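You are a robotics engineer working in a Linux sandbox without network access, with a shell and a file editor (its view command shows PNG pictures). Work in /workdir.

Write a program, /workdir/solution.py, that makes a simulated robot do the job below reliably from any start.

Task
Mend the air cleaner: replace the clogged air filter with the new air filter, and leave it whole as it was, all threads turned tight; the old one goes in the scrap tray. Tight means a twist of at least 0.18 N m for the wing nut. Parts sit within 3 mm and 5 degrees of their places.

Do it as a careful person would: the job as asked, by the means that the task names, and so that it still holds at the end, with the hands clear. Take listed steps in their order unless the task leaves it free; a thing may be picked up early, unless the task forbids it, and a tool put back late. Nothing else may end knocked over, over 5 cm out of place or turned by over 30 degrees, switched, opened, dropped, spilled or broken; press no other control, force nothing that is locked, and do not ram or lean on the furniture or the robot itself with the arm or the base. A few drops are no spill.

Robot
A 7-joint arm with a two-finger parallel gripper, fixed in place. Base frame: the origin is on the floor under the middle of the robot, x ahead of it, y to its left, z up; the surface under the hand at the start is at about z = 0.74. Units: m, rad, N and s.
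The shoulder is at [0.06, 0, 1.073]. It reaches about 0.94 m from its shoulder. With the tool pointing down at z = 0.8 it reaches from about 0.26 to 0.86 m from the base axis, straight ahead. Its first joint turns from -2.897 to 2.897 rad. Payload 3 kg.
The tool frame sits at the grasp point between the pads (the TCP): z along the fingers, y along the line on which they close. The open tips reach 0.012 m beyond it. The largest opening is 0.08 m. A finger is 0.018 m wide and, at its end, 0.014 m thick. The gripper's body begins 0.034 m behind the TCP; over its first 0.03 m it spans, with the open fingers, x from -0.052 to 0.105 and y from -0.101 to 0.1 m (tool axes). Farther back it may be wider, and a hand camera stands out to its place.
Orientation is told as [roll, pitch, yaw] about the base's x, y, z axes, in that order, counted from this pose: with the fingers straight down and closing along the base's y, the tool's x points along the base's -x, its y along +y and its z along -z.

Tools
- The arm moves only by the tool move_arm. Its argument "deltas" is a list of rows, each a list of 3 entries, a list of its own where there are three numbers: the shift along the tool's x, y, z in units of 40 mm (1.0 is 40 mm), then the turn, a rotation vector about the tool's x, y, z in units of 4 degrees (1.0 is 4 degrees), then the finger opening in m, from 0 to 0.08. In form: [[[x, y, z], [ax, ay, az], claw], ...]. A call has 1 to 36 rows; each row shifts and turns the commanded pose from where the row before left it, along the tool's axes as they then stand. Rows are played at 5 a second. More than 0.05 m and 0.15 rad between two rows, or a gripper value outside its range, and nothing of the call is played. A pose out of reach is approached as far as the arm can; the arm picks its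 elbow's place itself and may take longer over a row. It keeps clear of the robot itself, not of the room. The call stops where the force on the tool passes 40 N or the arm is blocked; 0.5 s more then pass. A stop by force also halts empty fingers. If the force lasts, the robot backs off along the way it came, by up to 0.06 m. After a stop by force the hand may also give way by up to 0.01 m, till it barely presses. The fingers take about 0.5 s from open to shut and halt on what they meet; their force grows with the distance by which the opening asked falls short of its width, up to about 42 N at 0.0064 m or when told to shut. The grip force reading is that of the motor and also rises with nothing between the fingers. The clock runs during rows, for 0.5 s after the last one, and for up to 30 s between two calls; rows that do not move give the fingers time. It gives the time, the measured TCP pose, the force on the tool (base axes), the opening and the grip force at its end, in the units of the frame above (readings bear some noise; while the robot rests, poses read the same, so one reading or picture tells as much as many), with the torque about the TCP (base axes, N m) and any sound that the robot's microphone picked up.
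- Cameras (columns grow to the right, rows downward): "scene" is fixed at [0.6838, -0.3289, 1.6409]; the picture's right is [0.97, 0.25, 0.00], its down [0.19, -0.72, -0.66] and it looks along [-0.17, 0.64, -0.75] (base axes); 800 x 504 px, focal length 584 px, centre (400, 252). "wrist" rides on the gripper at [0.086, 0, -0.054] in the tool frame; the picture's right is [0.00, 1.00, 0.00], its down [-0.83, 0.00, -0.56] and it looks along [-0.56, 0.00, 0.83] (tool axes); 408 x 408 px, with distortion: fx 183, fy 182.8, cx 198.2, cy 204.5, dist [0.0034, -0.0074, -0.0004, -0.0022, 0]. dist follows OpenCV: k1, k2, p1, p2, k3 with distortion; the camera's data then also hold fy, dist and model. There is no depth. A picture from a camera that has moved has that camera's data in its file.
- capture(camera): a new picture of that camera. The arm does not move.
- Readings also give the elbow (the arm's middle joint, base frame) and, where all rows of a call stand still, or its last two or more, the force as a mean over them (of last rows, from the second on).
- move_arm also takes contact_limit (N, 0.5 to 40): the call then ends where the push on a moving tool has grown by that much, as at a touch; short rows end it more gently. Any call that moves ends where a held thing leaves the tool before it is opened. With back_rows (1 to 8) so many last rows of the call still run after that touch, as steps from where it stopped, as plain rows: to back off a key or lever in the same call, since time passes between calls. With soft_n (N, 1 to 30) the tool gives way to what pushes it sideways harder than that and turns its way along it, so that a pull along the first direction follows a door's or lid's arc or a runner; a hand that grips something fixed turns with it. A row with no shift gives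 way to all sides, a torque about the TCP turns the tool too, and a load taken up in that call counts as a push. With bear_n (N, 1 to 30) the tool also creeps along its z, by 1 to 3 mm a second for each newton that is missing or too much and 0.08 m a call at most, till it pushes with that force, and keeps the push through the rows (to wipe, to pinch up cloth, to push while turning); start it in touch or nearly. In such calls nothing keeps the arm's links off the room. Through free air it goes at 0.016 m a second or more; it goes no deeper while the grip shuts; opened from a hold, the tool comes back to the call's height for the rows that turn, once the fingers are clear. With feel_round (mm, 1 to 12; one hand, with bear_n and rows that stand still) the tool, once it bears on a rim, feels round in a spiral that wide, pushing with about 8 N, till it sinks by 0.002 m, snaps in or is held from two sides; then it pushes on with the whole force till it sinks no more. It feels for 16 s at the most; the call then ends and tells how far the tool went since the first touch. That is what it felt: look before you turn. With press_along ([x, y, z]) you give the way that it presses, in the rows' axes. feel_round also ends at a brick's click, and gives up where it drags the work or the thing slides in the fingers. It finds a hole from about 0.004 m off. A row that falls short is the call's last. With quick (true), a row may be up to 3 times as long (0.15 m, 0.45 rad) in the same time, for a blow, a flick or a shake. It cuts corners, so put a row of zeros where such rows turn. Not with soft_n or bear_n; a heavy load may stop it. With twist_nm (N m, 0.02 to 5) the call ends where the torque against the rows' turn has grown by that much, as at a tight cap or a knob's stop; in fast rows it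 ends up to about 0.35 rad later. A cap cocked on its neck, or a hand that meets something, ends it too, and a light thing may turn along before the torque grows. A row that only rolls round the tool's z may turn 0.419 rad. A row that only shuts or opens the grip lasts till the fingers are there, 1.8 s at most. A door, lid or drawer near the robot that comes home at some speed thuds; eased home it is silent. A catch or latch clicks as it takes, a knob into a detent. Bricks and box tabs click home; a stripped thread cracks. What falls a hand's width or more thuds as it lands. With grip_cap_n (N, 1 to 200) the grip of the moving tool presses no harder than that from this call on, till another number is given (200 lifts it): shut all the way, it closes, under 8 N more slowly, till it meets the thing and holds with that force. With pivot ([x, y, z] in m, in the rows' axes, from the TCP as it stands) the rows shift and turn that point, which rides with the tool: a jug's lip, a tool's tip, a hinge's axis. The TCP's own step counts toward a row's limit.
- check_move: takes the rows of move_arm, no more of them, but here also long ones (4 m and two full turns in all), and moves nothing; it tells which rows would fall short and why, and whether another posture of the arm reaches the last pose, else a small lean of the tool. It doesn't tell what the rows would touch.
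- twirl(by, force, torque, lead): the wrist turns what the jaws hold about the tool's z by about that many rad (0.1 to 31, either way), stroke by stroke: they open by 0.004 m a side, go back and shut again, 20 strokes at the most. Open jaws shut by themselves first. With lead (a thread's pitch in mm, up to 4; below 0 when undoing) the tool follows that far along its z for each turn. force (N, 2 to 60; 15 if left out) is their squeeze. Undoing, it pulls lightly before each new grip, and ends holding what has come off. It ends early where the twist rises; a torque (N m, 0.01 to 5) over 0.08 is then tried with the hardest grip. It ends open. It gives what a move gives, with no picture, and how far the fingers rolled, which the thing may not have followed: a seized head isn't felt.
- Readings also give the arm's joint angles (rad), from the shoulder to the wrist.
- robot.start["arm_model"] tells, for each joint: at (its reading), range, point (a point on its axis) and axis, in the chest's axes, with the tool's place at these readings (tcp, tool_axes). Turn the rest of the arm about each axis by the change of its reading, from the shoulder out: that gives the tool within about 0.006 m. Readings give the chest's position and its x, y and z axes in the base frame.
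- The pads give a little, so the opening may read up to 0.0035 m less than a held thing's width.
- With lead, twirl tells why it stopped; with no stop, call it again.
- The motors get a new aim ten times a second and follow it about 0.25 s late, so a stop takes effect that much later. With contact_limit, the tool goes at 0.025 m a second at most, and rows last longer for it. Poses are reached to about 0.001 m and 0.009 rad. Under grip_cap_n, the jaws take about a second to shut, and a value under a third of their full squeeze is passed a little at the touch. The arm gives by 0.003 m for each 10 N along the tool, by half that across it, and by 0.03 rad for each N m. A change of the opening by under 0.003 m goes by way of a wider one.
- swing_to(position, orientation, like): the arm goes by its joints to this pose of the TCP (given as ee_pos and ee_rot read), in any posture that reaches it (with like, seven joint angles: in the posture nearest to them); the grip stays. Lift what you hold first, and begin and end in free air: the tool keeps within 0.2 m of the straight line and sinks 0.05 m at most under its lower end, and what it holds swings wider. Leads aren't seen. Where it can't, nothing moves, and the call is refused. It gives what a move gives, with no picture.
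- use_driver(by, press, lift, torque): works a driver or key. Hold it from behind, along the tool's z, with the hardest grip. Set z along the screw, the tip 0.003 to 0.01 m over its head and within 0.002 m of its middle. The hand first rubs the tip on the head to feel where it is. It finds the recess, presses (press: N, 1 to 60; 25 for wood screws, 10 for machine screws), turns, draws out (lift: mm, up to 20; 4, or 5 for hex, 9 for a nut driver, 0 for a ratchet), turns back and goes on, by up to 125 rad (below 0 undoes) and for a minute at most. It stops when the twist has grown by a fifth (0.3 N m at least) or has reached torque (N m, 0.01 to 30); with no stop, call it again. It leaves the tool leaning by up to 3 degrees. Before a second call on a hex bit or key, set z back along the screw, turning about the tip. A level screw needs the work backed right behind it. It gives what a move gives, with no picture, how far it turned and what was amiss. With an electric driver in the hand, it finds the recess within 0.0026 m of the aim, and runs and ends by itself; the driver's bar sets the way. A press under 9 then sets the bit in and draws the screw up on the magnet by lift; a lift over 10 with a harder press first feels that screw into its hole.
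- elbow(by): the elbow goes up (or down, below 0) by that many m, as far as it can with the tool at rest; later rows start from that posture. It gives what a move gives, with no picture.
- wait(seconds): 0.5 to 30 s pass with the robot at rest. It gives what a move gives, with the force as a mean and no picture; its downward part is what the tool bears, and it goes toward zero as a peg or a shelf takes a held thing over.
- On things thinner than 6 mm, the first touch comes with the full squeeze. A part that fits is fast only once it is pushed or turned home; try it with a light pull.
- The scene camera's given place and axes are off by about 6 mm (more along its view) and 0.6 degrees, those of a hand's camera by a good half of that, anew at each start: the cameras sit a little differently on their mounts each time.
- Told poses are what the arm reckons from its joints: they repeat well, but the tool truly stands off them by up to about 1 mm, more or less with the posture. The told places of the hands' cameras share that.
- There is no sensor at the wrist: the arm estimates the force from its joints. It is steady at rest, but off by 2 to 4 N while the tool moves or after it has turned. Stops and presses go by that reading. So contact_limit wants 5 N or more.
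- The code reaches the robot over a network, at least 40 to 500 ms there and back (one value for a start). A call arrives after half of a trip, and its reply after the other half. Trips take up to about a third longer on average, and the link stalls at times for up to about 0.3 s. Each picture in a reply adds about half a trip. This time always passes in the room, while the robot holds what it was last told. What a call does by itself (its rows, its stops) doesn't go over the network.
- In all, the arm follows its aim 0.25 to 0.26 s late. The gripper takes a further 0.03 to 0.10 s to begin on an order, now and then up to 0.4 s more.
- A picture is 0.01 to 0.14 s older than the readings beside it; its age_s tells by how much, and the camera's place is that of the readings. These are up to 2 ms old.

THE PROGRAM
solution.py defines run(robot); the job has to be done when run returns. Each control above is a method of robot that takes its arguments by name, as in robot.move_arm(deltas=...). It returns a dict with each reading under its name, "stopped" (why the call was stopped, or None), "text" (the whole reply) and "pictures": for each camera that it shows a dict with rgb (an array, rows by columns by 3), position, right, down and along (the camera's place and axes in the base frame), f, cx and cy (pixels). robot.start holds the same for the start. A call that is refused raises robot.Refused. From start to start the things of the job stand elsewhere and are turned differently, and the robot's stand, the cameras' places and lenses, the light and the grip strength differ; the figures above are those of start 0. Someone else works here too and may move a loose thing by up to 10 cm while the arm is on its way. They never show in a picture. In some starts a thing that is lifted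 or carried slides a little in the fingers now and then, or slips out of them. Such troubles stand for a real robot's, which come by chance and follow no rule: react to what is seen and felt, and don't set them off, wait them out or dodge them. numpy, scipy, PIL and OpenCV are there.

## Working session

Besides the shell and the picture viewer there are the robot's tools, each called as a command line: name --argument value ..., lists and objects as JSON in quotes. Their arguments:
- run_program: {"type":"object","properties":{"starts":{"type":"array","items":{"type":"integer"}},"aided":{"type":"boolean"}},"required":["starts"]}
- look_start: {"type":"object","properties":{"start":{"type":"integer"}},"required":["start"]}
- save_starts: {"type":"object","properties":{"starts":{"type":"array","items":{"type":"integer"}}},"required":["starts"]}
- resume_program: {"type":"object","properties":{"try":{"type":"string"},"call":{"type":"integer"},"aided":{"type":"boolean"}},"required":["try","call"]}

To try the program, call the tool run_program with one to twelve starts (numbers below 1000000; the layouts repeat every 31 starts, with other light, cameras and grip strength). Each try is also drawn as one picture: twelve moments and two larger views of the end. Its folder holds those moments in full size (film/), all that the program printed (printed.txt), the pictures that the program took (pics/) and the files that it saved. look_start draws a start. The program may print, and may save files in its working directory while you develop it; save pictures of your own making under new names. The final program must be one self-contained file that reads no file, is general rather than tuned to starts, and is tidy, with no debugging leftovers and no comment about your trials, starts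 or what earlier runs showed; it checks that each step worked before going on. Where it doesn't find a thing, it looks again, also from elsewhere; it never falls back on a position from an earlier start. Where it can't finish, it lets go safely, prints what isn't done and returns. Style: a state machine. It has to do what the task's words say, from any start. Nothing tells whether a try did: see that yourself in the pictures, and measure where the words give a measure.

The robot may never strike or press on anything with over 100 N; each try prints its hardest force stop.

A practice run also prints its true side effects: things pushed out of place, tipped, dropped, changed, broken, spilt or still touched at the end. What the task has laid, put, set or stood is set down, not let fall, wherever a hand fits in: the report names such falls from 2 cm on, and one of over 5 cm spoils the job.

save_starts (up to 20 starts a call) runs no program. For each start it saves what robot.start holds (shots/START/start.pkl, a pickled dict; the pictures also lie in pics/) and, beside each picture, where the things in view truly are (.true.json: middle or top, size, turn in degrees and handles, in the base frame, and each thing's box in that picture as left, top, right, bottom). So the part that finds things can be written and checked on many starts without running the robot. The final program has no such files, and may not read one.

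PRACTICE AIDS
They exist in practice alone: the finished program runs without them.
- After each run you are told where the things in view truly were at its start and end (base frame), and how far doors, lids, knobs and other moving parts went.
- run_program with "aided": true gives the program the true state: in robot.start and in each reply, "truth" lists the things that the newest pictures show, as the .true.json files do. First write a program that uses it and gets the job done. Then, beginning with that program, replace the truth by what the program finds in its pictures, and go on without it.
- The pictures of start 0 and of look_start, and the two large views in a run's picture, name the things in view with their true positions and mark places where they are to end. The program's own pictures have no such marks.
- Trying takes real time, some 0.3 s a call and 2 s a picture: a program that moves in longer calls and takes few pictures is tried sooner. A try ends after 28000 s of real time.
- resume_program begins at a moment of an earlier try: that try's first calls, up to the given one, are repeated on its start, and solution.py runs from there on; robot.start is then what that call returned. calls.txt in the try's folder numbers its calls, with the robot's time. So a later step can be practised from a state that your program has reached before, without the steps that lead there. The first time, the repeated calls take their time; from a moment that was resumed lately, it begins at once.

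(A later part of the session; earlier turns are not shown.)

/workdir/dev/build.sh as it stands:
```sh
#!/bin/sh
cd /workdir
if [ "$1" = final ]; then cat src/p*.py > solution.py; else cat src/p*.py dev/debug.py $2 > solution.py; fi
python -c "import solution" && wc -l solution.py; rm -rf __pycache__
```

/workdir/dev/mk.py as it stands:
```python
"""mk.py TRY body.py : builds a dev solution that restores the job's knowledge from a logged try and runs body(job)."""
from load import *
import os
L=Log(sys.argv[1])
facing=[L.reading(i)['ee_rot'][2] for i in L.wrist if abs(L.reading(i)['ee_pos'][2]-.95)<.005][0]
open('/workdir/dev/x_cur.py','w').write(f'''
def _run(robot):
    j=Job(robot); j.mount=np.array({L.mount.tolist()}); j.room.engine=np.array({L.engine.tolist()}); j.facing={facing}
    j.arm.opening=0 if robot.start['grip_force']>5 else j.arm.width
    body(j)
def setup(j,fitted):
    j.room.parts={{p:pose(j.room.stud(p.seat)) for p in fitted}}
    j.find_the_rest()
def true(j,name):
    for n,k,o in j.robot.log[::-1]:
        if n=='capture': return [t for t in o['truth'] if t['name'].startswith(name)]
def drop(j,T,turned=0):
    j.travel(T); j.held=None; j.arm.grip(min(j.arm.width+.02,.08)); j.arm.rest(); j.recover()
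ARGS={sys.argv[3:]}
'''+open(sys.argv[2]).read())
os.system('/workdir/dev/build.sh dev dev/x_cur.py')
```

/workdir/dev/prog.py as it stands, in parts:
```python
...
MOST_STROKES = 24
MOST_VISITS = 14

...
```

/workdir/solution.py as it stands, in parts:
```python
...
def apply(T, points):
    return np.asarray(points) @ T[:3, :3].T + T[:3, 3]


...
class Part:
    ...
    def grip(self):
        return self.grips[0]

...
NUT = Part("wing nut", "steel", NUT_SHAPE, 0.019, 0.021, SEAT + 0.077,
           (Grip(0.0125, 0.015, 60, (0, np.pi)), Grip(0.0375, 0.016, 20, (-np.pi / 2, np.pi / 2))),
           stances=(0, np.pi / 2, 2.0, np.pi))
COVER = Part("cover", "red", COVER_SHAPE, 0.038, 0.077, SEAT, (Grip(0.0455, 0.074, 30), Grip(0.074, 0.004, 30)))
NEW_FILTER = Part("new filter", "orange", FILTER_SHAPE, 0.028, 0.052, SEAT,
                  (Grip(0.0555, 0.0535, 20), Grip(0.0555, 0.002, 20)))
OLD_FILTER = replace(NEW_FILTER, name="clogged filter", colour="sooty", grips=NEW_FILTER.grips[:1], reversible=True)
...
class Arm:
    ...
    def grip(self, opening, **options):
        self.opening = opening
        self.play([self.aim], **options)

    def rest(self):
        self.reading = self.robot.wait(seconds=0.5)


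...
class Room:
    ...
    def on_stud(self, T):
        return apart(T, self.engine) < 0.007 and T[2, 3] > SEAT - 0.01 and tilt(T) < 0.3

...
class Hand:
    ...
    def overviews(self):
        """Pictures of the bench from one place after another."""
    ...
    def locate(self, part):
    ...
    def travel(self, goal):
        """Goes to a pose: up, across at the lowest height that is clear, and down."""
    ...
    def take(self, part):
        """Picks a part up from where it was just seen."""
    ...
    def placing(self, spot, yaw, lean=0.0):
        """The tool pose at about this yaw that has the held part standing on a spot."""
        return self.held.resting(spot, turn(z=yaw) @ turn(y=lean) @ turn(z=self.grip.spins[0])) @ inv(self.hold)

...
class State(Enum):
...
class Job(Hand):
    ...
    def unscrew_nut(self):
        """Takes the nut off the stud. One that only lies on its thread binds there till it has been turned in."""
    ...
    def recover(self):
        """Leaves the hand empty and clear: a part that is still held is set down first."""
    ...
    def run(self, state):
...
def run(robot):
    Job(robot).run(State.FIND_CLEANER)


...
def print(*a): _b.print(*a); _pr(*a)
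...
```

```bash
cd /workdir && python dev/ev.py 059_start10 | cut -c1-900 | head -14; n=$(grep -n "DROPPED (0.003," runs/059_start10/trace.txt | cut -d: -f1); sed -n "$((n+4)),$((n+62))p" runs/059_start10/trace.txt | sed -E 's/ (new|wing|clogged|scrap):\[[^]]*\]y[-0-9.]*t[0-9]*//g; s/ q7 [-0-9.]*//' | grep -v "pic wrist" | cut -c1-175
```

```text
== 059_start10
   #28 new [ 0.577 -0.237  0.842] t2; #28 cover [ 0.565 -0.245  0.871] t29; #56 new [ 0.579 -0.237  0.841] t0; #56 cover HELD [-13.   0.  12.] t63; #63 cover [ 0.56  -0.037  0.778] t90; #76 cover HELD [22. -1. 31.] t37; #83 cover [ 0.558 -0.058  0.778] t0; #90 cover HELD [ 1. -1. 35.] t0; #96 cover [ 0.578 -0.237  0.854] t0; #110 cover [ 0.563 -0.239  0.872] t27; #126 cover HELD [-12.  -0.  11.] t62; #133 cover [ 0.552 -0.039  0.777] t90; #146 cover HELD [23. -2. 33.] t37; #153 cover [ 0.557 -0.061  0.778] t0; #160 cover HELD [ 1. -0. 34.] t1; #167 cover [ 0.579 -0.237  0.854] t0; #181 cover [ 0.559 -0.239  0.876] t33; #196 cover HELD [-22.  -1.  33.] t28; #203 cover [ 0.559 -0.055  0.778] t0; #210 cover HELD [ 0.  0. 35.] t0; #216 cover [ 0.579 -0.237  0.854] t0; #229 cover [ 0.575 -0.25   0.873] t27; #245 cover HELD [-18.   1.  35.] t29; #253 cover [ 0.556 -0.057  0.778] t0; #260 cover
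  #276 !! [0.5179, -0.192, 0.994] w0.0649 heard: thud, thud
   #281 cover [ 0.356 -0.076  0.778] t0; 
  #286 !! [0.3558, -0.0755, 0.8142] w0.0618 stopped in row 8: the force on the tool passe
   #291 cover HELD [-9. -0. 35.] t14; #298 cover [ 0.558 -0.057  0.778] t0; #305 cover HELD [ 1. -0. 35.] t0; #311 cover [ 0.579 -0.237  0.854] t0; 
  #320 !! [0.5679, -0.1923, 0.9931] w0.0651 heard: thud
   
  #321 !! [0.5679, -0.1923, 0.9932] w0.0801 heard: thud
   #324 cover [-0.465  0.166  0.041] t130;
   #29 t308 r9  [0.6377, -0.2369, 0.9831] [0.002, 0.0, 0.011] F [-1.4, 1.1, 0.1] Mz 0.03 w 0.0801
 recognise (<[ 0.5766 -0.2375  0.801 ] yaw 0.0 tilt 0.0>, 0.2908)
 find_fitted(cover) -> None  [0.1s]
 sightings(cover) -> ((<[ 0.5548 -0.2622  0.74  ] yaw 1.6 tilt 0.0>, 0.3881))  [0.1s]
   #31 t311 r10  [0.5779, -0.237, 0.9839] [0.002, -0.002, -0.995] F [-3.6, 2.9, -0.5] Mz 0.41 w 0.0801
   #33 t316 r17  [0.5782, -0.237, 0.9838] [0.005, 0.0, 1.014] F [2.3, -0.6, 0.0] Mz 0.2 w 0.0801
 recognise (<[ 0.5803 -0.2338  0.8378] yaw -89.1 tilt 28.8>, 0.9564)
 sightings(cover) -> ((<[ 0.5548 -0.2622  0.74  ] yaw 1.6 tilt 0.0>, 0.3881))  [0.2s]
 find_tumbled(cover, (view, view, view), [ 0.5776 -0.2368  0.8535]) -> <[ 0.5803 -0.2338  0.8378] yaw -89.1 tilt 28.8>  [1.1s]
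 examine(cover, [ 0.5776 -0.2368  0.8535]) -> <[ 0.5803 -0.2338  0.8378] yaw -89.1 tilt 28.8>  [1.5s]
 choose(<generator object Hand.grasps at 0x7f5ddde8cf60>, (cover)) -> (<[ 0.551  -0.2541  0.9027] yaw -158.9 tilt 177.8>, Grip(width=0.0455, height=0.074, squeeze=30, spins=(n
   #35 t320 r7  [0.5508, -0.2548, 0.9513] [-0.002, -0.039, 0.37] F [0.3, 1.3, 0.9] Mz 0.29 w 0.062
   #36 t323 r13 {'contact_limit': 5.5} [0.5515, -0.2534, 0.906] [0.011, -0.039, 0.372] F [0.1, 0.1, 1.8] Mz -0.09 w 0.062 stopped in row 13: the force on the tool changed by a
   #37 t324 r1 {'contact_limit': 5.5} [0.5511, -0.2544, 0.9058] [0.007, -0.04, 0.367] F [-0.4, -0.3, 0.4] Mz 0.01 w 0.062 stopped in row 1: the force on the tool changed by as
While trying to fit the cover: the hand has met something.
   #38 t326 r1  [0.551, -0.2543, 0.9058] [0.007, -0.04, 0.367] F [0.2, -0.3, -0.7] Mz 0.01 w 0.0781
   #39 t328 r10  [0.5513, -0.2538, 1.0999] [0.005, -0.04, 0.366] F [-1.0, -0.7, -1.8] Mz -0.29 w 0.0781
   #40 t330 r7  [0.6258, -0.2435, 1.0024] [-0.002, -0.002, 0.014] F [-0.5, 0.3, -1.3] Mz 0.08 w 0.0781
 recognise (<[ 0.5729 -0.2417  0.8144] yaw 0.0 tilt 0.0>, 0.2879)
 find_fitted(cover) -> None  [0.1s]
 sightings(cover) -> ((<[ 0.5611 -0.2573  0.74  ] yaw -1.9 tilt 0.0>, 0.5000))  [0.1s]
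   #42 t334 r10  [0.5654, -0.244, 1.0014] [-0.002, 0.002, -0.99] F [-3.4, 1.3, -1.7] Mz -0.05 w 0.0781
   #44 t338 r17  [0.5652, -0.244, 1.0015] [0.004, -0.003, 1.007] F [2.1, -0.5, -1.4] Mz -0.12 w 0.0781
 recognise (<[ 0.5573 -0.2482  0.8879] yaw -62.5 tilt 150.9>, 0.9699)
 sightings(cover) -> ((<[ 0.5611 -0.2573  0.74  ] yaw -1.9 tilt 0.0>, 0.5000))  [0.1s]
 find_tumbled(cover, (view, view, view), [ 0.5651 -0.2444  0.8716]) -> <[ 0.5573 -0.2482  0.8879] yaw -62.5 tilt 150.9>  [1.0s]
 examine(cover, [ 0.5651 -0.2444  0.8716]) -> <[ 0.5573 -0.2482  0.8879] yaw -62.5 tilt 150.9>  [1.4s]
   #46 check_move every row is in reach
   #47 check_move every row is in reach
   #48 check_move every row is in reach
   #49 check_move every row is in reach
 choose(<generator object Hand.grasps at 0x7f5ddde8cf60>, (cover)) -> (<[ 0.5616 -0.2465  0.8883] yaw -160.6 tilt 145.7>, Grip(width=0.074, height=0.004, squeeze=30, spins=(np
   #50 t344 r13  [0.5621, -0.2471, 0.9369] [0.029, 0.599, 0.335] F [0.7, 0.6, -1.0] Mz -0.07 w 0.0781
   #51 t347 r13 {'contact_limit': 5.5} [0.5618, -0.2471, 0.8882] [0.031, 0.597, 0.337] F [-1.3, -0.2, 0.4] Mz 0.06 w 0.0781
   #52 t348 r1 {'grip_cap_n': 30} [0.5617, -0.247, 0.8885] [0.031, 0.597, 0.339] F [-0.6, -0.2, 0.2] Mz 0.06 w 0.0755
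   #53 t351 r8  [0.5621, -0.2472, 0.9934] [0.033, 0.599, 0.339] F [0.1, -0.9, -2.6] Mz -0.05 w 0.0755
 lift(cover, 0.1056) -> None <[0.0035 0.     0.003 ] yaw 0.0 tilt 63.0> [0.0s]
   #54 check_move every row is in reach
 choose(<generator object Hand.placings at 0x7f5dee7ecf40>) -> (<[ 0.5566 -0.0202  0.7823] yaw 90.6 tilt 153.0>, Grip(width=0.074, height=0.004, squeeze=30, spins=(np.float64(
   #55 t356 r21  [0.5866, -0.0567, 0.9268] [0.003, -0.002, 0.017] F [-1.9, -1.1, -0.4] Mz 0.06 w 0.0752
 check_hold() -> True <[0.0041 0.     0.0025] yaw 0.0 tilt 63.0> [0.0s]
   #58 t363 r25  [0.5566, -0.021, 0.8078] [-0.002, -0.469, -1.557] F [-6.9, 1.5, -1.2] Mz 0.48 w 0.0755
   #59 t366 r11 {'contact_limit': 5.5} [0.5568, -0.0204, 0.7821] [0.0, -0.475, -1.566] F [0.5, 0.2, 0.4] Mz 0.17 w 0.0752 stopped in row 11: the force on the tool changed by a
 lower(<[ 0.5566 -0.0209  0.7821] yaw 90.6 tilt 153.0>) -> 0.0000  [0.0s]
   #60 t367 r1  [0.5568, -0.0204, 0.7821] [0.0, -0.475, -1.566] F [1.0, -0.1, -0.4] Mz 0.14 w 0.0801
   #61 t368 r3  [0.5565, -0.0202, 0.8221] [0.0, -0.473, -1.564] F [0.5, -1.3, -2.0] Mz 0.01 w 0.0801
 fit_cover() -> State.FIT_COVER ========= [2.5s]
   #62 t373 r19  [0.6164, -0.0562, 0.908] [0.0, -0.005, 0.011] F [3.8, -2.0, 1.0] Mz -0.13 w 0.0801
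 sightings(cover) -> ((<[ 0.5582 -0.0353  0.74  ] yaw 9.2 tilt 0.0>, 0.3691))  [0.2s]
   #64 t376 r10  [0.5569, -0.0558, 0.9084] [-0.003, 0.002, -0.991] F [2.2, -0.6, 0.2] Mz -0.16 w 0.0801
```

```bash
cd /workdir/dev; cat > b_drop.py <<'E'
def body(j):
    """args: fitted, part, state, end, list of (x,y,z,yaw,lean) drops in the engine frame"""
    fitted,part=eval(ARGS[0]),eval(ARGS[1])
    setup(j,fitted)
    if NUT not in fitted: j.locate(NUT)
    setattr(j,ARGS[3],lambda:State.DONE)
    key={NUT:'wing',COVER:'air cleaner cover',NEW_FILTER:'new',OLD_FILTER:'clog'}[part]
    for x,y,z,yaw,lean in eval(ARGS[4]):
        try:
            T=j.locate(part)
            j.unscrew_nut() if part is NUT and j.room.on_stud(T) else j.take(part)
        except Trouble as e: print('END',e); return
        j.travel(j.placing(apply(j.room.engine,(x,y,z)),j.facing+yaw,lean)); j.arm.grip(min(j.arm.width+.02,.08)); j.arm.rest()
        j.held=None; j.recover(); next(j.overviews())
        print('DROPPED',(x,y),'call',len(j.robot.log),[(apply(inv(j.room.engine),t['centre']).round(3),t['tilt']) for t in true(j,key)]); j.run(State[ARGS[2]])
E
OMP_NUM_THREADS=1 python mk.py 012_start10 b_drop.py "(NEW_FILTER,)" COVER FIT_COVER start_nut "[(-0.75*r,0.66*r,0.176,0,0) for r in (0.035,0.045,0.055,0.065,0.075,0.04,0.05,0.028)]"; sed -i 's/^MOST_VISITS = 14/MOST_VISITS = 6/' ../solution.py
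```

```text
1559 solution.py
```

resume_program --try "012_start10" --call 159 --aided true

```text
start 10: the program ran to its end; ended at 638 s after 231 calls; force stops 0; side effects: af cover on the floor; picture: runs/060_start10/film.png
truly, at the start (base frame, m): new air filter middle [0.581, -0.171, 0.766], turned 140.0 degrees; air cleaner cover middle [0.578, -0.237, 0.853], turned -90.0 degrees; wing nut middle [0.578, -0.237, 0.902], turned -90.0 degrees; scrap top [0.603, -0.497, 0.744], turned -90.0 degrees
truly, at the end (base frame, m): new air filter middle [0.578, -0.238, 0.841], turned -160.0 degrees; wing nut middle [0.437, -0.278, 0.75], turned 0.0 degrees; clogged air filter middle [0.608, -0.496, 0.77], turned -90.0 degrees; scrap top [0.603, -0.497, 0.744], turned -90.0 degrees; scrap tray middle [0.603, -0.497, 0.756], turned -90.0 degrees
DROPPED (-0.026250000000000002, 0.023100000000000002) call 29 [(array([-0.46 ,  0.078,  0.038]), 90)]
While trying to fit the cover: the fingers have not closed on the cover.
The air cleaner is mended.
DROPPED (-0.03375, 0.0297) call 100 [(array([-0.533, -0.309, -0.702]), 90)]
While trying to fit the cover: the cover can't be found.
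While trying to fit the cover: the cover can't be found.
While trying to fit the cover: the cover can't be found.
While trying to fit the cover: the cover can't be found.
While trying to fit the cover: the cover can't be found.
While trying to fit the cover: the cover can't be found.
Not done: fit the cover; start the wing nut on its thread; tighten the wing nut; check the finished work.
END the cover can't be found
```

```bash
cd /workdir/dev; OMP_NUM_THREADS=1 python mk.py 012_start10 b_drop.py "(NEW_FILTER,)" COVER FIT_COVER start_nut "[(round(0.85*r,3),round(0.53*r,3),0.176,0,0) for r in (0.035,0.045,0.055,0.065,0.075,0.04,0.05,0.028)]"; sed -i 's/^MOST_VISITS = 14/MOST_VISITS = 5/' ../solution.py
```

```text
1559 solution.py
```

resume_program --try "012_start10" --call 159 --aided true

```text
start 10: the program ran to its end; ended at 895 s after 360 calls; force stops 0; side effects: af cover was dropped, not set down; picture: runs/061_start10/film.png
truly, at the start (base frame, m): new air filter middle [0.581, -0.171, 0.766], turned 140.0 degrees; air cleaner cover middle [0.578, -0.237, 0.853], turned -90.0 degrees; wing nut middle [0.578, -0.237, 0.902], turned -90.0 degrees; scrap top [0.603, -0.497, 0.744], turned -90.0 degrees
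truly, at the end (base frame, m): new air filter middle [0.577, -0.236, 0.841], turned -163.0 degrees; wing nut middle [0.437, -0.278, 0.75], turned 0.0 degrees; clogged air filter middle [0.609, -0.497, 0.77], turned -89.0 degrees; scrap top [0.603, -0.497, 0.744], turned -90.0 degrees; scrap tray middle [0.603, -0.497, 0.756], turned -90.0 degrees
DROPPED (0.03, 0.019) call 29 [(array([0.1  , 0.001, 0.041]), 130)]
While trying to fit the cover: the fingers have not closed on the cover.
While trying to fit the cover: there is no bare place on the bench.
Not done: fit the cover; start the wing nut on its thread; tighten the wing nut; check the finished work.
DROPPED (0.038, 0.024) call 191 [(array([ 0.079, -0.003,  0.038]), 92)]
The air cleaner is mended.
DROPPED (0.047, 0.029) call 248 [(array([ 0.772, -0.281,  0.038]), 89)]
While trying to fit the cover: the cover can't be found.
While trying to fit the cover: the cover can't be found.
While trying to fit the cover: the cover can't be found.
While trying to fit the cover: the cover can't be found.
While trying to fit the cover: the cover can't be found.
Not done: fit the cover; start the wing nut on its thread; tighten the wing nut; check the finished work.
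END the cover can't be found
```

```bash
cd /workdir && python dev/ev.py 061_start10 | cut -c1-900 | head -5; n=$(grep -n "DROPPED (0.03," runs/061_start10/trace.txt | cut -d: -f1); sed -n "$((n+4)),$((n+150))p" runs/061_start10/trace.txt | grep -E "examine|choose|While|grip_cap|lift|check_hold|lower" | sed -E 's/<generator object Hand.([a-z]*) at 0x[0-9a-f]*>/\1/; s/, squeeze.*//' | cut -c1-150; grep -B8 "have not closed" runs/060_start10/trace.txt | sed -E 's/ (new|wing|clogged|scrap):\[[^]]*\]y[-0-9.]*t[0-9]*//g' | cut -c1-150
```

```text
== 061_start10
   
  #23 !! [0.5962, -0.2655, 0.9906] w0.0653 heard: thud
   #28 cover [ 0.579 -0.337  0.781] t130; #49 cover [ 0.554 -0.312  0.781] t130; #64 cover HELD [-32.  -2.  22.] t115; #71 cover [ 0.559 -0.057  0.778] t90; #83 cover HELD [36. -4. 13.] t72; #117 cover HELD [36. -5. 13.] t70; #150 cover [0.585 0.119 0.778] t90; #159 cover HELD [35.  0.  8.] t83; #166 cover [ 0.373 -0.197  0.778] t0; #173 cover HELD [-0. -2. 36.] t0; #179 cover [ 0.579 -0.238  0.854] t0; #190 cover [ 0.575 -0.316  0.778] t92; #210 cover HELD [-36.  -1.  10.] t80; #218 cover [0.395 0.065 0.778] t0; #225 cover HELD [ 1.  0. 35.] t0; #233 cover [ 0.578 -0.237  0.854] t0; #247 cover [ 0.299 -1.01   0.778] t89;
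 examine(cover, [ 0.5847 -0.3357  0.778 ]) -> <[ 0.5738 -0.3662  0.8075] yaw 12.3 tilt 129.3>  [1.2s]
 choose(grasps, (cover)) -> (<[ 0.5733 -0.3627  0.8079] yaw -91.7 tilt 160.1>, Grip(width=0.074, height=0.004
   #44 t329 r1 {'grip_cap_n': 30} [0.5735, -0.3628, 0.8093] [-0.323, 0.122, 1.539] F [1.2, 0.5, 2.3] Mz -0.05 w 0.0037 q7 -2.129
While trying to fit the cover: the fingers have not closed on the cover.
 examine(cover, [ 0.5788 -0.3369  0.7831]) -> <[ 0.5493 -0.3398  0.8071] yaw 1.0 tilt 130.7>  [1.2s]
 choose(grasps, (cover)) -> (<[ 0.5496 -0.3357  0.809 ] yaw -94.5 tilt 165.0>, Grip(width=0.074, height=0.004
   #58 t360 r1 {'grip_cap_n': 30} [0.5494, -0.3362, 0.8089] [-0.084, 0.25, 1.491] F [1.0, -0.3, -0.1] Mz 0.0 w 0.0739 q7 -1.552
 lift(cover, 0.0200) -> None <[0.0031 0.     0.0026] yaw 0.0 tilt 63.1> [0.0s]
 choose(placings) -> (<[ 0.5566 -0.02    0.7817] yaw 90.6 tilt 153.1>, Grip(width=0.074, height=0.004
 check_hold() -> True <[0.0035 0.     0.0049] yaw 0.0 tilt 63.1> [0.1s]
 lower(<[ 0.5566 -0.0193  0.784 ] yaw 90.6 tilt 153.1>) -> -0.0002  [0.0s]
 examine(cover, [ 0.5562 -0.0569  0.7779]) -> <[ 0.5595 -0.018   0.778 ] yaw -0.0 tilt 90.0>  [1.5s]
 choose(grasps, (cover)) -> (<[ 0.5595 -0.092   0.778 ] yaw 90.0 tilt 161.4>, Grip(width=0.0455, height=0.074
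   #79 t408 r1 {'grip_cap_n': 30} [0.5597, -0.0924, 0.7778] [0.002, 0.325, -1.569] F [-0.3, 0.4, -0.7] Mz -0.11 w 0.0455 q7 0.567
 lift(cover, 0.0200) -> None <[0.0705 0.     0.0236] yaw 180.0 tilt 108.6> [0.0s]
 choose(placings) -> (<[ 0.5677 -0.0568  0.8222] yaw -179.4 tilt 125.8>, Grip(width=0.0455, height=0.074
 choose(placings) -> (<[ 0.5287 -0.337   0.8222] yaw -179.4 tilt 125.8>, Grip(width=0.0455, height=0.074
 choose(placings) -> (<[ 0.4489 -0.3972  0.8222] yaw -179.4 tilt 125.8>, Grip(width=0.0455, height=0.074
 choose(placings) -> (<[ 0.4462 -0.0319  0.8222] yaw -149.4 tilt 125.8>, Grip(width=0.0455, height=0.074
 choose(placings) -> (<[0.5874 0.0433 0.8222] yaw -179.4 tilt 125.8>, Grip(width=0.0455, height=0.074
While trying to fit the cover: there is no bare place on the bench.
 choose(placings) -> (<[ 0.4293 -0.4973  0.8222] yaw -179.4 tilt 125.8>, Grip(width=0.0455, height=0.074
 choose(placings) -> (<[0.4672 0.0828 0.8222] yaw -179.4 tilt 125.8>, Grip(width=0.0455, height=0.074
 choose(placings) -> (<[ 0.3882 -0.1974  0.8222] yaw -179.4 tilt 125.8>, Grip(width=0.0455, height=0.074
 choose(placings) -> (<[ 0.4896 -0.5771  0.8222] yaw -179.4 tilt 125.8>, Grip(width=0.0455, height=0.074
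 choose(placings) -> (<[ 0.4089 -0.3974  0.8222] yaw -179.4 tilt 125.8>, Grip(width=0.0455, height=0.074
 choose(placings) -> (<[ 0.4277 -0.0573  0.8222] yaw -179.4 tilt 125.8>, Grip(width=0.0455, height=0.074
 choose(placings) -> (<[0.5072 0.083  0.8222] yaw -179.4 tilt 125.8>, Grip(width=0.0455, height=0.074
 examine(cover, [0.662  0.2338 0.778 ]) -> <[0.6805 0.1951 0.778 ] yaw -136.4 tilt 90.0>  [0.2s]
   #33 check_move every row is in reach
 choose(<generator object Hand.grasps at 0x7f143361cf60>, (cover)) -> (<[0.6295 0.2486 0.778 ] yaw 133.6 tilt 144.3>, Grip(width=0.0455, height=0.074,
   #34 t318 r14  [0.6299, 0.2487, 0.8454] [-0.003, -0.625, -0.812] F [-1.5, 2.5, 0.4] Mz 0.23 w 0.062 q7 2.068
   #35 pic wrist air:[0.654, 0.223, 0.778]y44.0t90
 follow <[0.6805 0.1951 0.778 ] yaw -136.4 tilt 90.0> (<[0.6809 0.1926 0.778 ] yaw -136.6 tilt 90.0>, 0.8851)
   #36 t322 r17 {'contact_limit': 5.5} [0.6301, 0.2483, 0.7783] [0.005, -0.626, -0.812] F [0.2, 0.5, 0.0] Mz 0.12 w 0.062 q7 2.082
   #37 t324 r1 {'grip_cap_n': 30} [0.6299, 0.2482, 0.7782] [0.004, -0.626, -0.812] F [0.1, 0.5, 0.1] Mz 0.08 w 0.0 q7 2.082
While trying to fit the cover: the fingers have not closed on the cover.
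```

```bash
cd /workdir && ls && wc -l src/*.py && cat dev/build.sh && cat src/p1.py
```

```text
dev
pics
runs
shots
solution.py
src
src_v1
src_v2
src_v3
src_v4
start0
  226 src/p1.py
  247 src/p2.py
  307 src/p3.py
  369 src/p4.py
  312 src/p5.py
 1461 total
#!/bin/sh
cd /workdir
if [ "$1" = final ]; then cat src/p*.py > solution.py; else cat src/p*.py dev/debug.py $2 > solution.py; fi
python -c "import solution" && wc -l solution.py; rm -rf __pycache__
"""Replaces the filter of a small engine's air cleaner.

A state machine takes off the wing nut and the cover, puts the clogged filter in the scrap tray, fits the new
filter and the cover, and runs the nut down tight. Each state first looks where its part is, so it can be entered
again after a slip or after somebody has moved a thing. Poses are 4 x 4 matrices in the base frame (m, rad).
"""
from contextlib import suppress
from copy import copy
from dataclasses import dataclass, replace
from enum import Enum
from itertools import pairwise, product

import cv2
import numpy as np
from numpy.linalg import inv, norm
from scipy.optimize import differential_evolution, least_squares
from scipy.spatial.transform import Rotation


class Trouble(Exception):
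    """A step has not worked."""


# ---------------------------------------------------------------------------------------------------- geometry

DOWN = np.diag([-1.0, 1.0, -1.0])
ALL_ROUND = tuple(np.arange(24) * np.pi / 12)


def pose(position=(0, 0, 0), rotation=np.eye(3)):
    T = np.eye(4)
    T[:3, :3], T[:3, 3] = rotation, position
    return T


def turn(x=0.0, y=0.0, z=0.0):
    return cv2.Rodrigues(np.array([x, y, z], float))[0]


def moved(T, x=0.0, y=0.0, z=0.0):
    return pose((x, y, z)) @ T


def apply(T, points):
    return np.asarray(points) @ T[:3, :3].T + T[:3, 3]


def wrap(angle, period=2 * np.pi):
    return (angle + period / 2) % period - period / 2


def bearing(vector):
    return np.arctan2(vector[1], vector[0])


def heading(yaw):
    return np.array([np.cos(yaw), np.sin(yaw), 0.0])


def apart(A, B):
    """Level distance between two poses."""
    return norm(A[:2, 3] - B[:2, 3])


def tilt(T):
    return np.arccos(np.clip(T[2, 2], -1, 1))


def lathe(*rings, sides=48):
    """Points on rings, given as (radius, height), about the z axis."""
    a = np.linspace(0, 2 * np.pi, sides, endpoint=False)
    return np.vstack([np.c_[r * np.cos(a), r * np.sin(a), np.full(sides, h)] for r, h in rings])


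def grid(*axes):
    return np.stack(np.meshgrid(*axes, indexing="ij"), -1).reshape(-1, len(axes)).astype(float)


def span(low, high, step):
    return np.linspace(low, high, int(np.ceil((high - low) / step - 1e-6)) + 1)


def border(x, y, z, step):
    """Points round a level rectangle."""
    return np.vstack([grid(span(*x, step), y, [z]), grid(x, span(*y, step)[1:-1], [z])])


# ------------------------------------------------------------------------------------------------ things' shapes

WIDE_OPEN, FINGER_PLAY = 0.08, 0.016
BENCH = 0.74
SEAT = BENCH + 0.075
STUD_TIP = SEAT + 0.086
THREAD_PITCH = 0.001
THREAD_START = STUD_TIP - 0.003   # the nut's foot when it rests on the first turn of the thread


@dataclass(frozen=True)
class Grip:
    """A way to hold a part, with the fingers closing across its bore."""
    width: float
    height: float        # of the TCP over the part's foot
    squeeze: float
    spins: tuple = ALL_ROUND   # of the hand about the bore

    @property
    def opening(self):
        return min(self.width + FINGER_PLAY, WIDE_OPEN)


@dataclass(frozen=True, eq=False)
class Part:
    """A part that goes on the stud. Its frame is in the middle of its foot, with z along its bore."""
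    name: str
    colour: str
    pieces: tuple        # convex pieces, each as its corners
    radius: float
    height: float
    seat: float          # height of its foot when fitted
    grips: tuple         # the usual one first, then those for a part that has fallen over
    stances: tuple = (0, np.pi / 2)   # the leans at which it can rest
    reversible: bool = False          # either end may be taken for its top

    @property
    def grip(self):
        return self.grips[0]

    @property
    def corners(self):
        return np.vstack(self.pieces)

    @property
    def solids(self):
        return [((0, 0), (0, 0), (min(piece[:, 2]), max(piece[:, 2])), max(abs(piece[:, 0]))) for piece in self.pieces]

    def middle(self, T):
        return apply(T, (0, 0, self.height / 2))

    def about(self, middle, rotation):
        """Its pose with its middle at a point."""
        return pose(middle, rotation) @ pose((0, 0, -self.height / 2))

    def reversed(self, T):
        return self.about(self.middle(T), T[:3, :3] @ DOWN)

    def resting(self, point, rotation):
        """Its pose on a level surface, with its middle over a point of that surface."""
        T = self.about(point, rotation)
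        return moved(T, z=point[2] - apply(T, self.corners)[:, 2].min())


WING = np.array([(x, y, z) for x, z in ((0.006, 0.001), (0.012, 0.004), (0.019, 0.012), (0.019, 0.021),
                                        (0.013, 0.021), (0.006, 0.011)) for y in (-0.0017, 0.0017)])
NUT_SHAPE = (lathe((0.0068, 0), (0.0068, 0.0105), sides=16), WING, WING * [-1, 1, 1])
NUT_TOP = (lathe((0.0068, 0.0105), sides=16), *(wing[i:i + 4] for wing in NUT_SHAPE[1:] for i in (6, 8)))
NUT_UNDERSIDE = (lathe((0.0068, 0), sides=16), *(wing[i:i + 4] for wing in NUT_SHAPE[1:] for i in (0, 2)))
COVER_SHAPE = (lathe((0.038, 0), (0.038, 0.056), (0.034, 0.06)), lathe((0.023, 0.056), (0.023, 0.075), (0.021, 0.077)))
COVER_ABOVE_BASE = tuple(np.maximum(piece, [-1, -1, 0.011]) for piece in COVER_SHAPE)
FILTER_SHAPE = (lathe((0.028, 0), (0.028, 0.052)),)

NUT = Part("wing nut", "steel", NUT_SHAPE, 0.019, 0.021, SEAT + 0.077,
           (Grip(0.0125, 0.015, 60, (0, np.pi)), Grip(0.0375, 0.016, 20, (-np.pi / 2, np.pi / 2))),
           stances=(0, np.pi / 2, 2.0, np.pi))
COVER = Part("cover", "red", COVER_SHAPE, 0.038, 0.077, SEAT, (Grip(0.0455, 0.074, 30), Grip(0.074, 0.004, 30)))
NEW_FILTER = Part("new filter", "orange", FILTER_SHAPE, 0.028, 0.052, SEAT,
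                  (Grip(0.0555, 0.0535, 20), Grip(0.0555, 0.002, 20)))
OLD_FILTER = replace(NEW_FILTER, name="clogged filter", colour="sooty", grips=NEW_FILTER.grips[:1], reversible=True)
OLD_FILTER_TOP = replace(OLD_FILTER, colour="brown", pieces=(lathe((0.028, 0.049), (0.028, 0.051)),))


def coloured_pieces(part, T):
    """What shows a part's colour: the nut's flanks mirror what it stands on, and the base hides the cover's foot."""
    if part is NUT and abs(T[2, 2]) > 0.76:
        return NUT_TOP if T[2, 2] > 0 else NUT_UNDERSIDE
    if part is COVER and abs(T[2, 3] - SEAT) < 0.005:
        return COVER_ABOVE_BASE
    return part.pieces


# Solids are (x range, y range, z range, radius by which the plan is widened).
# The engine's frame is on the bench under the stud, with y towards the block and x towards the fan.
ENGINE_SOLIDS = (
    ((0, 0), (0, 0), (0.08, 0.161), 0.004),                # stud
    ((0, 0), (0, 0), (0.069, 0.081), 0.0425),              # base of the air cleaner
    ((0, 0), (0, 0.07), (0.01, 0.07), 0.02),               # elbow and carburettor
    ((0.02, 0.05), (0.06, 0.087), (0.03, 0.11), 0.003),    # fuel hose
    ((-0.1, 0.16), (0.075, 0.2), (0, 0.006), 0),           # foot plate
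    ((-0.037, 0.086), (0.087, 0.187), (0, 0.156), 0),      # block and tank
    ((0.042, 0.042), (0.137, 0.137), (0.15, 0.168), 0.019),  # fuel cap
    ((-0.092, -0.037), (0.097, 0.177), (0.03, 0.1), 0),    # fins
    ((-0.105, -0.09), (0.11, 0.164), (0.04, 0.092), 0),    # cylinder head
    ((0.07, 0.118), (0.083, 0.191), (0, 0.114), 0),        # fan housing
    ((0.085, 0.143), (0.088, 0.102), (0.092, 0.116), 0),   # starter handle
)
TRAY_X, TRAY_Y, TRAY_RIM, TRAY_FLOOR = 0.075, 0.065, 0.032, 0.004
TRAY_SOLIDS = tuple(wall for s in (-1, 1) for wall in (
    ((s * TRAY_X, s * TRAY_X), (-TRAY_Y, TRAY_Y), (0, TRAY_RIM), 0.002),
    ((-TRAY_X, TRAY_X), (s * TRAY_Y, s * TRAY_Y), (0, TRAY_RIM), 0.002)))
# The leaflet's frame is in the middle of its front foot; it leans back along y.
LEAFLET_X, LEAFLET_TOP, LEAFLET_LEAN = 0.21, 0.265, 0.5
LEAFLET_SOLIDS = tuple(((-LEAFLET_X, LEAFLET_X), (LEAFLET_LEAN * z, 0.19), (z, z + 0.045), 0)
                       for z in np.arange(0, LEAFLET_TOP, 0.045))


def leaflet_face(xs, zs):
    points = grid(xs, [0], zs)
    points[:, 1] = LEAFLET_LEAN * points[:, 2]
    return points


# A pattern lists (points, colour, weight): the points should show that colour, or not show it if the weight is below 0.
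ENGINE_PATTERN = (
    (border((-0.028, 0.078), (0.095, 0.18), 0.155, 0.02), "pale", 1),
    (grid([0.088, 0.096], [0.09, 0.1], [0.05, 0.07]), "red", 0.5),
    *((border((-0.1 + d, 0.16 - d), (0.075 + d, 0.2 - d), 0.006, 0.015), "blue", -np.sign(d))
      for d in (-0.008, -0.003, 0.003, 0.008)))
TRAY_PATTERN = (
    (grid([-0.04, 0, 0.04], [-0.035, 0, 0.035], [TRAY_RIM]), "blue", -0.5),
    *((border((d - TRAY_X, TRAY_X - d), (d - TRAY_Y, TRAY_Y - d), TRAY_RIM, 0.025), "blue", -np.sign(d))
      for d in (-0.012, -0.003, 0.003, 0.012)))
LEAFLET_PATTERN = (
    (leaflet_face(span(-0.2, 0.2, 0.04), [0.006, 0.02]), "blue", -1),
    (leaflet_face([-0.202, 0.202], [0.01, 0.03, 0.05]), "blue", -0.5),
    (leaflet_face([-0.22, 0.22], [0, 0.01, 0.02]), "blue", 0.5),
    (grid(span(-0.2, 0.2, 0.04), [-0.02, -0.006], [0]), "blue", 1),
    (leaflet_face(span(-0.17, 0.17, 0.07), span(0.04, 0.23, 0.05)), "print", 1))
```

```bash
cd /workdir && cat src/p2.py
```

```text
# ------------------------------------------------------------------------------------------------------ vision

def blur(image, sigma):
    return cv2.GaussianBlur(image, (0, 0), sigma)


def background(image):
    """A map of values from -1 to 1, without its small things."""
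    return cv2.medianBlur(np.clip(128 * image + 128, 0, 255).astype(np.uint8), 61) / np.float32(128) - 1


def sample(image, px):
    """Bilinear lookup at pixel positions of any shape; 0 outside the picture."""
    rows = np.asarray(px, np.float32).reshape(-1, px.shape[-2], 2) if px.size else ()
    values = [cv2.remap(image, rows[i:i + 30000], None, cv2.INTER_LINEAR) for i in range(0, len(rows), 30000)]
    return np.concatenate(values or [[]]).reshape(px.shape[:-1] + image.shape[2:])


def fingers(opening):
    """The two fingers as convex pieces in the tool frame."""
    tip = grid([-0.01, 0.01], [0, 0.015], [-0.01, 0.012])
    root = np.vstack([tip[tip[:, 2] < 0], grid([-0.012, 0.012], [0.002, 0.031], [-0.036])])
    return [(piece + [0, opening / 2, 0]) * [1, side, 1] for piece in (tip, root) for side in (-1, 1)]


class View:
    """An undistorted picture with its camera's pose and its colour maps (1 yes, -1 no, 0 can't tell)."""

    def __init__(self, picture, mount=np.eye(4), tool=None, opening=0.0):
        f, cx, cy = picture["f"], picture["cx"], picture["cy"]
        rgb = np.asarray(picture["rgb"], np.float32)
        if "dist" in picture:
            lens, ideal = (np.array([[f, 0, cx], [0, fy, cy], [0, 0, 1]]) for fy in (picture.get("fy", f), f))
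            lookup = cv2.initUndistortRectifyMap(lens, np.asarray(picture["dist"], float), None, ideal,
                                                 rgb.shape[1::-1], cv2.CV_32FC1)
            rgb = cv2.remap(rgb, *lookup, cv2.INTER_LINEAR, borderMode=cv2.BORDER_REPLICATE)
        axes = Rotation.from_matrix(np.c_[picture["right"], picture["down"], picture["along"]]).as_matrix()
        self.f, self.centre = f, np.array([cx, cy]) - 0.5
        self.told = pose(picture["position"], axes)
        self.pose = self.told @ mount
        self.visible = np.ones(rgb.shape[:2], np.float32)
        if tool is None:
            pixels = rgb[::4, ::4].reshape(-1, 3) + 1
            order = np.argsort(pixels[:, 2] / pixels[:, 0])
            white = np.median(pixels[order[len(order) // 7:len(order) // 3]], 0)
        else:
            palm = grid([-0.02, 0.021], [-0.1, 0.1], [-0.06, -0.036])
            self.visible -= self.silhouette([apply(tool, piece) for piece in fingers(opening) + [palm]], margin=3)
            white = np.median(rgb[-8:].reshape(-1, 3), 0) + 1
        self.rgb = rgb * (white.mean() / white)
        self.colours, self.contrasts = self.colour_maps()

    def colour_maps(self):
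        """Per colour, the map that tells it and the map in which its edges are placed."""
        r, g, b = cv2.split(blur(self.rgb, 0.7))
        warm, yellow = np.log((r + 8) / (g + 8)), np.log((g + 8) / (b + 8))
        blue = -warm - yellow
        light = np.log((r + g + b) / 3 + 8)
        bench = blue >= min(0.15, blue.max())
        light -= np.median(light[bench])
        red = np.minimum(warm - 0.42, 0.42 * warm - yellow) / 0.12
        orange = np.minimum.reduce([yellow - 0.33, yellow - 0.42 * warm, warm + 0.05]) / 0.1
        dull = 0.4 - np.maximum(warm, yellow)
        gleam = np.maximum(light - background(light), 0)
        ground = background(np.where(warm > 0.25, np.median(blue[bench]), blue))
        stands_out = (ground - blue + 0.2 * gleam - 0.09) / 0.08
        scores = {
            "red": red,
            "orange": orange,
            "steel": np.minimum.reduce([stands_out, (0.25 - warm) / 0.1, -orange]),
            "brown": np.minimum(-blue - 0.24, dull) / 0.08,
            "sooty": np.minimum(-blue - 0.14 * light - 0.28, dull) / 0.08,
            "blue": (blue - 0.11) / 0.08,
            "pale": np.minimum(light + 0.1, 0.25 - abs(blue + 0.12)) / 0.1,
            "print": (blur(abs(blur(light, 1) - blur(light, 3)), 6) - 0.03) / 0.02,
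        }
        contrasts = {"red": r - 1.5 * g - 2 * np.maximum(g - b - 10, 0), "orange": 0.3 * r + g - 1.5 * b,
                     "steel": -3 * abs(r - b), "brown": 3 * (r - b).clip(0), "sooty": 20 * scores["sooty"].clip(-3, 2)}
        return {name: np.clip(score, -1, 1) for name, score in scores.items()}, contrasts

    def project(self, points):
        q = (np.asarray(points) - self.pose[:3, 3]) @ self.pose[:3, :3]
        return self.f * q[..., :2] / np.maximum(q[..., 2:], 0.01) + self.centre

    def at_height(self, px, z):
        """The point at height z that a pixel shows."""
        eye, ray = self.pose[:3, 3], self.pose[:3, :3] @ np.append((px - self.centre) / self.f, 1)
        return eye + ray * (z - eye[2]) / min(ray[2], -0.01)

    def scale(self, point):
        """Pixels to the metre at a point."""
        return self.f / max((point - self.pose[:3, 3]) @ self.pose[:3, 2], 0.01)

    def shows(self, colour, points):
        return sample(self.colours[colour] * self.visible, self.project(points))

    def silhouette(self, pieces, margin=0):
        mask = np.zeros(self.visible.shape, np.uint8)
        for piece in pieces:
            if ((piece - self.pose[:3, 3]) @ self.pose[:3, 2]).max() > 0.01:
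                cv2.fillConvexPoly(mask, cv2.convexHull(self.project(piece).round().astype(np.int32)), 1)
        return cv2.dilate(mask, np.ones((2 * margin + 1, 2 * margin + 1), np.uint8))

    def without(self, pieces, margin=2):
        """This view, blind where it shows the given convex pieces."""
        view = copy(self)
        view.visible = self.visible * (1 - self.silhouette(pieces, margin))
        return view

    def blobs(self, colour):
        """Middle and area of each patch of a colour."""
        mask = (blur(self.colours[colour], 1) * self.visible > 0).astype(np.uint8)
        _, _, stats, middles = cv2.connectedComponentsWithStats(mask)
        return zip(middles[1:], stats[1:, cv2.CC_STAT_AREA])

    def outline(self, part, T):
        """The visible outline of a part: points in its frame, their pixels and the outward normals there."""
        hulls = []
        for piece in coloured_pieces(part, T):
            px = self.project(apply(T, piece))
            order = cv2.convexHull(px.astype(np.float32), returnPoints=False)[:, 0]
            sides = np.roll(px[order], -1, 0) - px[order]
            lengths = norm(sides, axis=1) + 1e-9
            hulls.append((piece[order], px[order], sides[:, ::-1] * [1, -1] / lengths[:, None], lengths))
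        found = []
        for k, (corners, _, normals, lengths) in enumerate(hulls):
            ends = np.cumsum(lengths)
            along = np.linspace(0, ends[-1], int(np.clip(ends[-1] / 2, 12, 200)), endpoint=False)
            i = np.searchsorted(ends, along, side="right")
            left = ((ends[i] - along) / lengths[i])[:, None]
            points = corners[i] * left + np.roll(corners, -1, 0)[i] * (1 - left)
            px = self.project(apply(T, points))
            keep = sample(self.visible, px) > 0.99
            for _, other, other_normals, _ in hulls[:k] + hulls[k + 1:]:
                keep &= (px @ other_normals.T - (other * other_normals).sum(1)).max(1) > 0.5
            found.append((points[keep], px[keep], normals[i][keep]))
        return [np.vstack(column) for column in zip(*found)]

    def edges(self, part, T, reach):
        """The outline, with each pixel moved to the strongest edge within reach."""
        points, px, normals = self.outline(part, T)
        steps = np.arange(-reach - 1, reach + 1.01, 0.25)
        lines = px[:, None] + steps[:, None] * normals[:, None]
        values = sample(self.contrasts[part.colour], lines)
        fall = (values[:, :-8] - values[:, 8:]) * (sample(self.visible, lines)[:, 8:] > 0.99)
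        best = fall.argmax(1)
        keep = (fall.max(1) > 12) & (best > 0) & (best < fall.shape[1] - 1)
        return points[keep], (px + steps[4:-4][best][:, None] * normals)[keep], normals[keep]

    def support(self, part, T):
        """The share of a part's outline that has its colour inside and another outside."""
        _, px, normals = self.outline(part, T)
        scale = self.scale(T[:3, 3])
        inside, outside = px - normals * (0.8 + 0.05 * part.radius * scale), px + normals * (1.6 + 0.002 * scale)
        good = (sample(self.colours[part.colour], inside) > 0) & (sample(self.colours[part.colour], outside) < 0)
        return good.sum() / max(len(good), min(2 * part.radius * scale, 100), 10)


def fit(views, part, place, spread, reaches=(8, 4, 2)):
    """Fits a part's outline to the edges. place(x) is its pose; x is expected within about spread of 0."""
    spread = np.asarray(spread, float)
    x = np.zeros(len(spread))

    def misfit(x, matches):
        T = place(x * spread)
        return np.concatenate([x] + [((view.project(apply(T, points)) - px) * normals).sum(1)
                                     for view, (points, px, normals) in zip(views, matches)])

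    for reach in reaches:
        T = place(x * spread)
        matches = [view.edges(part, T, reach) for view in views]
        x = least_squares(misfit, x, loss="soft_l1", f_scale=0.5, ftol=1e-4, max_nfev=30, args=(matches,)).x
    return place(x * spread)


# How far a guess may be shifted along the base's axes and turned about them.
RESTING = 0.02, 0.02, 0, 0, 0, 0.3
SPINNING = 0.0003, 0.0003, 0, 0, 0, 0.3
THREADED = 0.001, 0.001, 0.01, 0, 0, 0
FREE = 0.02, 0.02, 0.02, 0.3, 0.3, 0.3


def refine(views, part, guess, freedom):
    """Shifts and turns a guess until it fits the pictures. Returns the pose and its support."""
    middle = part.middle(guess)
    reach = max(3, 0.14 * part.grip.width * views[0].scale(middle) + 2)
    T = fit(views, part, lambda x: part.about(middle + x[:3], turn(*x[3:]) @ guess[:3, :3]), freedom,
            (1.4 * reach, 0.7 * reach, 2))
    return T, np.mean([view.support(part, T) for view in views])


def recognise(views, part, guesses, freedom, tries):
    """Refines the guesses that cover the part's colour best. Returns the best pose and its support."""
    def covered(T):
        points = apply(T, np.vstack([0.8 * piece + 0.2 * piece.mean(0) for piece in coloured_pieces(part, T)]))
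        return np.mean([view.shows(part.colour, points) for view in views])

    found = [refine(views, part, T, freedom) for T in sorted(guesses, key=covered)[-tries:] if covered(T) > -0.5]
    return max(found, key=lambda fitted: fitted[1], default=(None, 0.0))


def match(views, pattern, places):
    """How well (-1 to 1) the views show a pattern at each of the places (x, y, z, yaw)."""
    cos, sin = np.cos(places[:, 3:]), np.sin(places[:, 3:])
    total = 0
    for points, colour, weight in pattern:
        x, y, z = points.T
        world = np.stack([cos * x - sin * y, sin * x + cos * y, 0 * cos + z], -1) + places[:, None, :3]
        total += weight * sum(view.shows(colour, world).mean(1) for view in views)
    return total / len(views) / sum(abs(weight) for _, _, weight in pattern)


def search(views, pattern, middle, reach, yaws, step=0.02):
    """The pose within reach of a point at which a pattern matches best, from coarse to fine, and its score."""
    shifts = span(-reach, reach, step)
    places = grid(shifts, shifts, [0], yaws) + [*middle, 0]
    cell = np.array([step * (reach > 0), step * (reach > 0), 0, yaws[1] - yaws[0]])
    around = np.unique(grid(*[(-1, 0, 1)] * 4) * cell, axis=0)
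    for shrink, kept in ((2, 30), (3, 10), (5, 5), (8, 3), (16, 1)):
        best = places[np.argsort(-match(views, pattern, places))[:kept]]
        places = (best[:, None] + around / shrink).reshape(-1, 4)
    scores = match(views, pattern, places)
    best = places[scores.argmax()]
    return pose(best[:3], turn(z=best[3])), scores.max()


def find_closed_cleaner(view):
    """The best guess at the fitted cover's pose in one picture, and its support."""
    best = None, 0.0
    for px, area in view.blobs(COVER.colour):
        middle = view.at_height(px, SEAT + COVER.height / 2)
        if norm(middle[:2]) < 0.95 and 0.3 < area / (2 * COVER.radius * view.scale(middle)) ** 2 < 3:
            best = max(best, refine([view], COVER, pose((*middle[:2], SEAT)), RESTING), key=lambda found: found[1])
    return best


def calibrate(views, guess):
    """Fits the hand camera's mounting error and the cover's place to views of the fitted cover."""
    def place(x):
        for view in views:
            view.pose = view.told @ pose(x[:3], turn(*x[3:6]))
        return moved(guess, x[6], x[7])

    T = fit(views, COVER, place, [0.0015] * 3 + [0.003] * 3 + [0.02] * 2, (14, 10, 5, 2.5, 2))
    return inv(views[0].told) @ views[0].pose, T
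```

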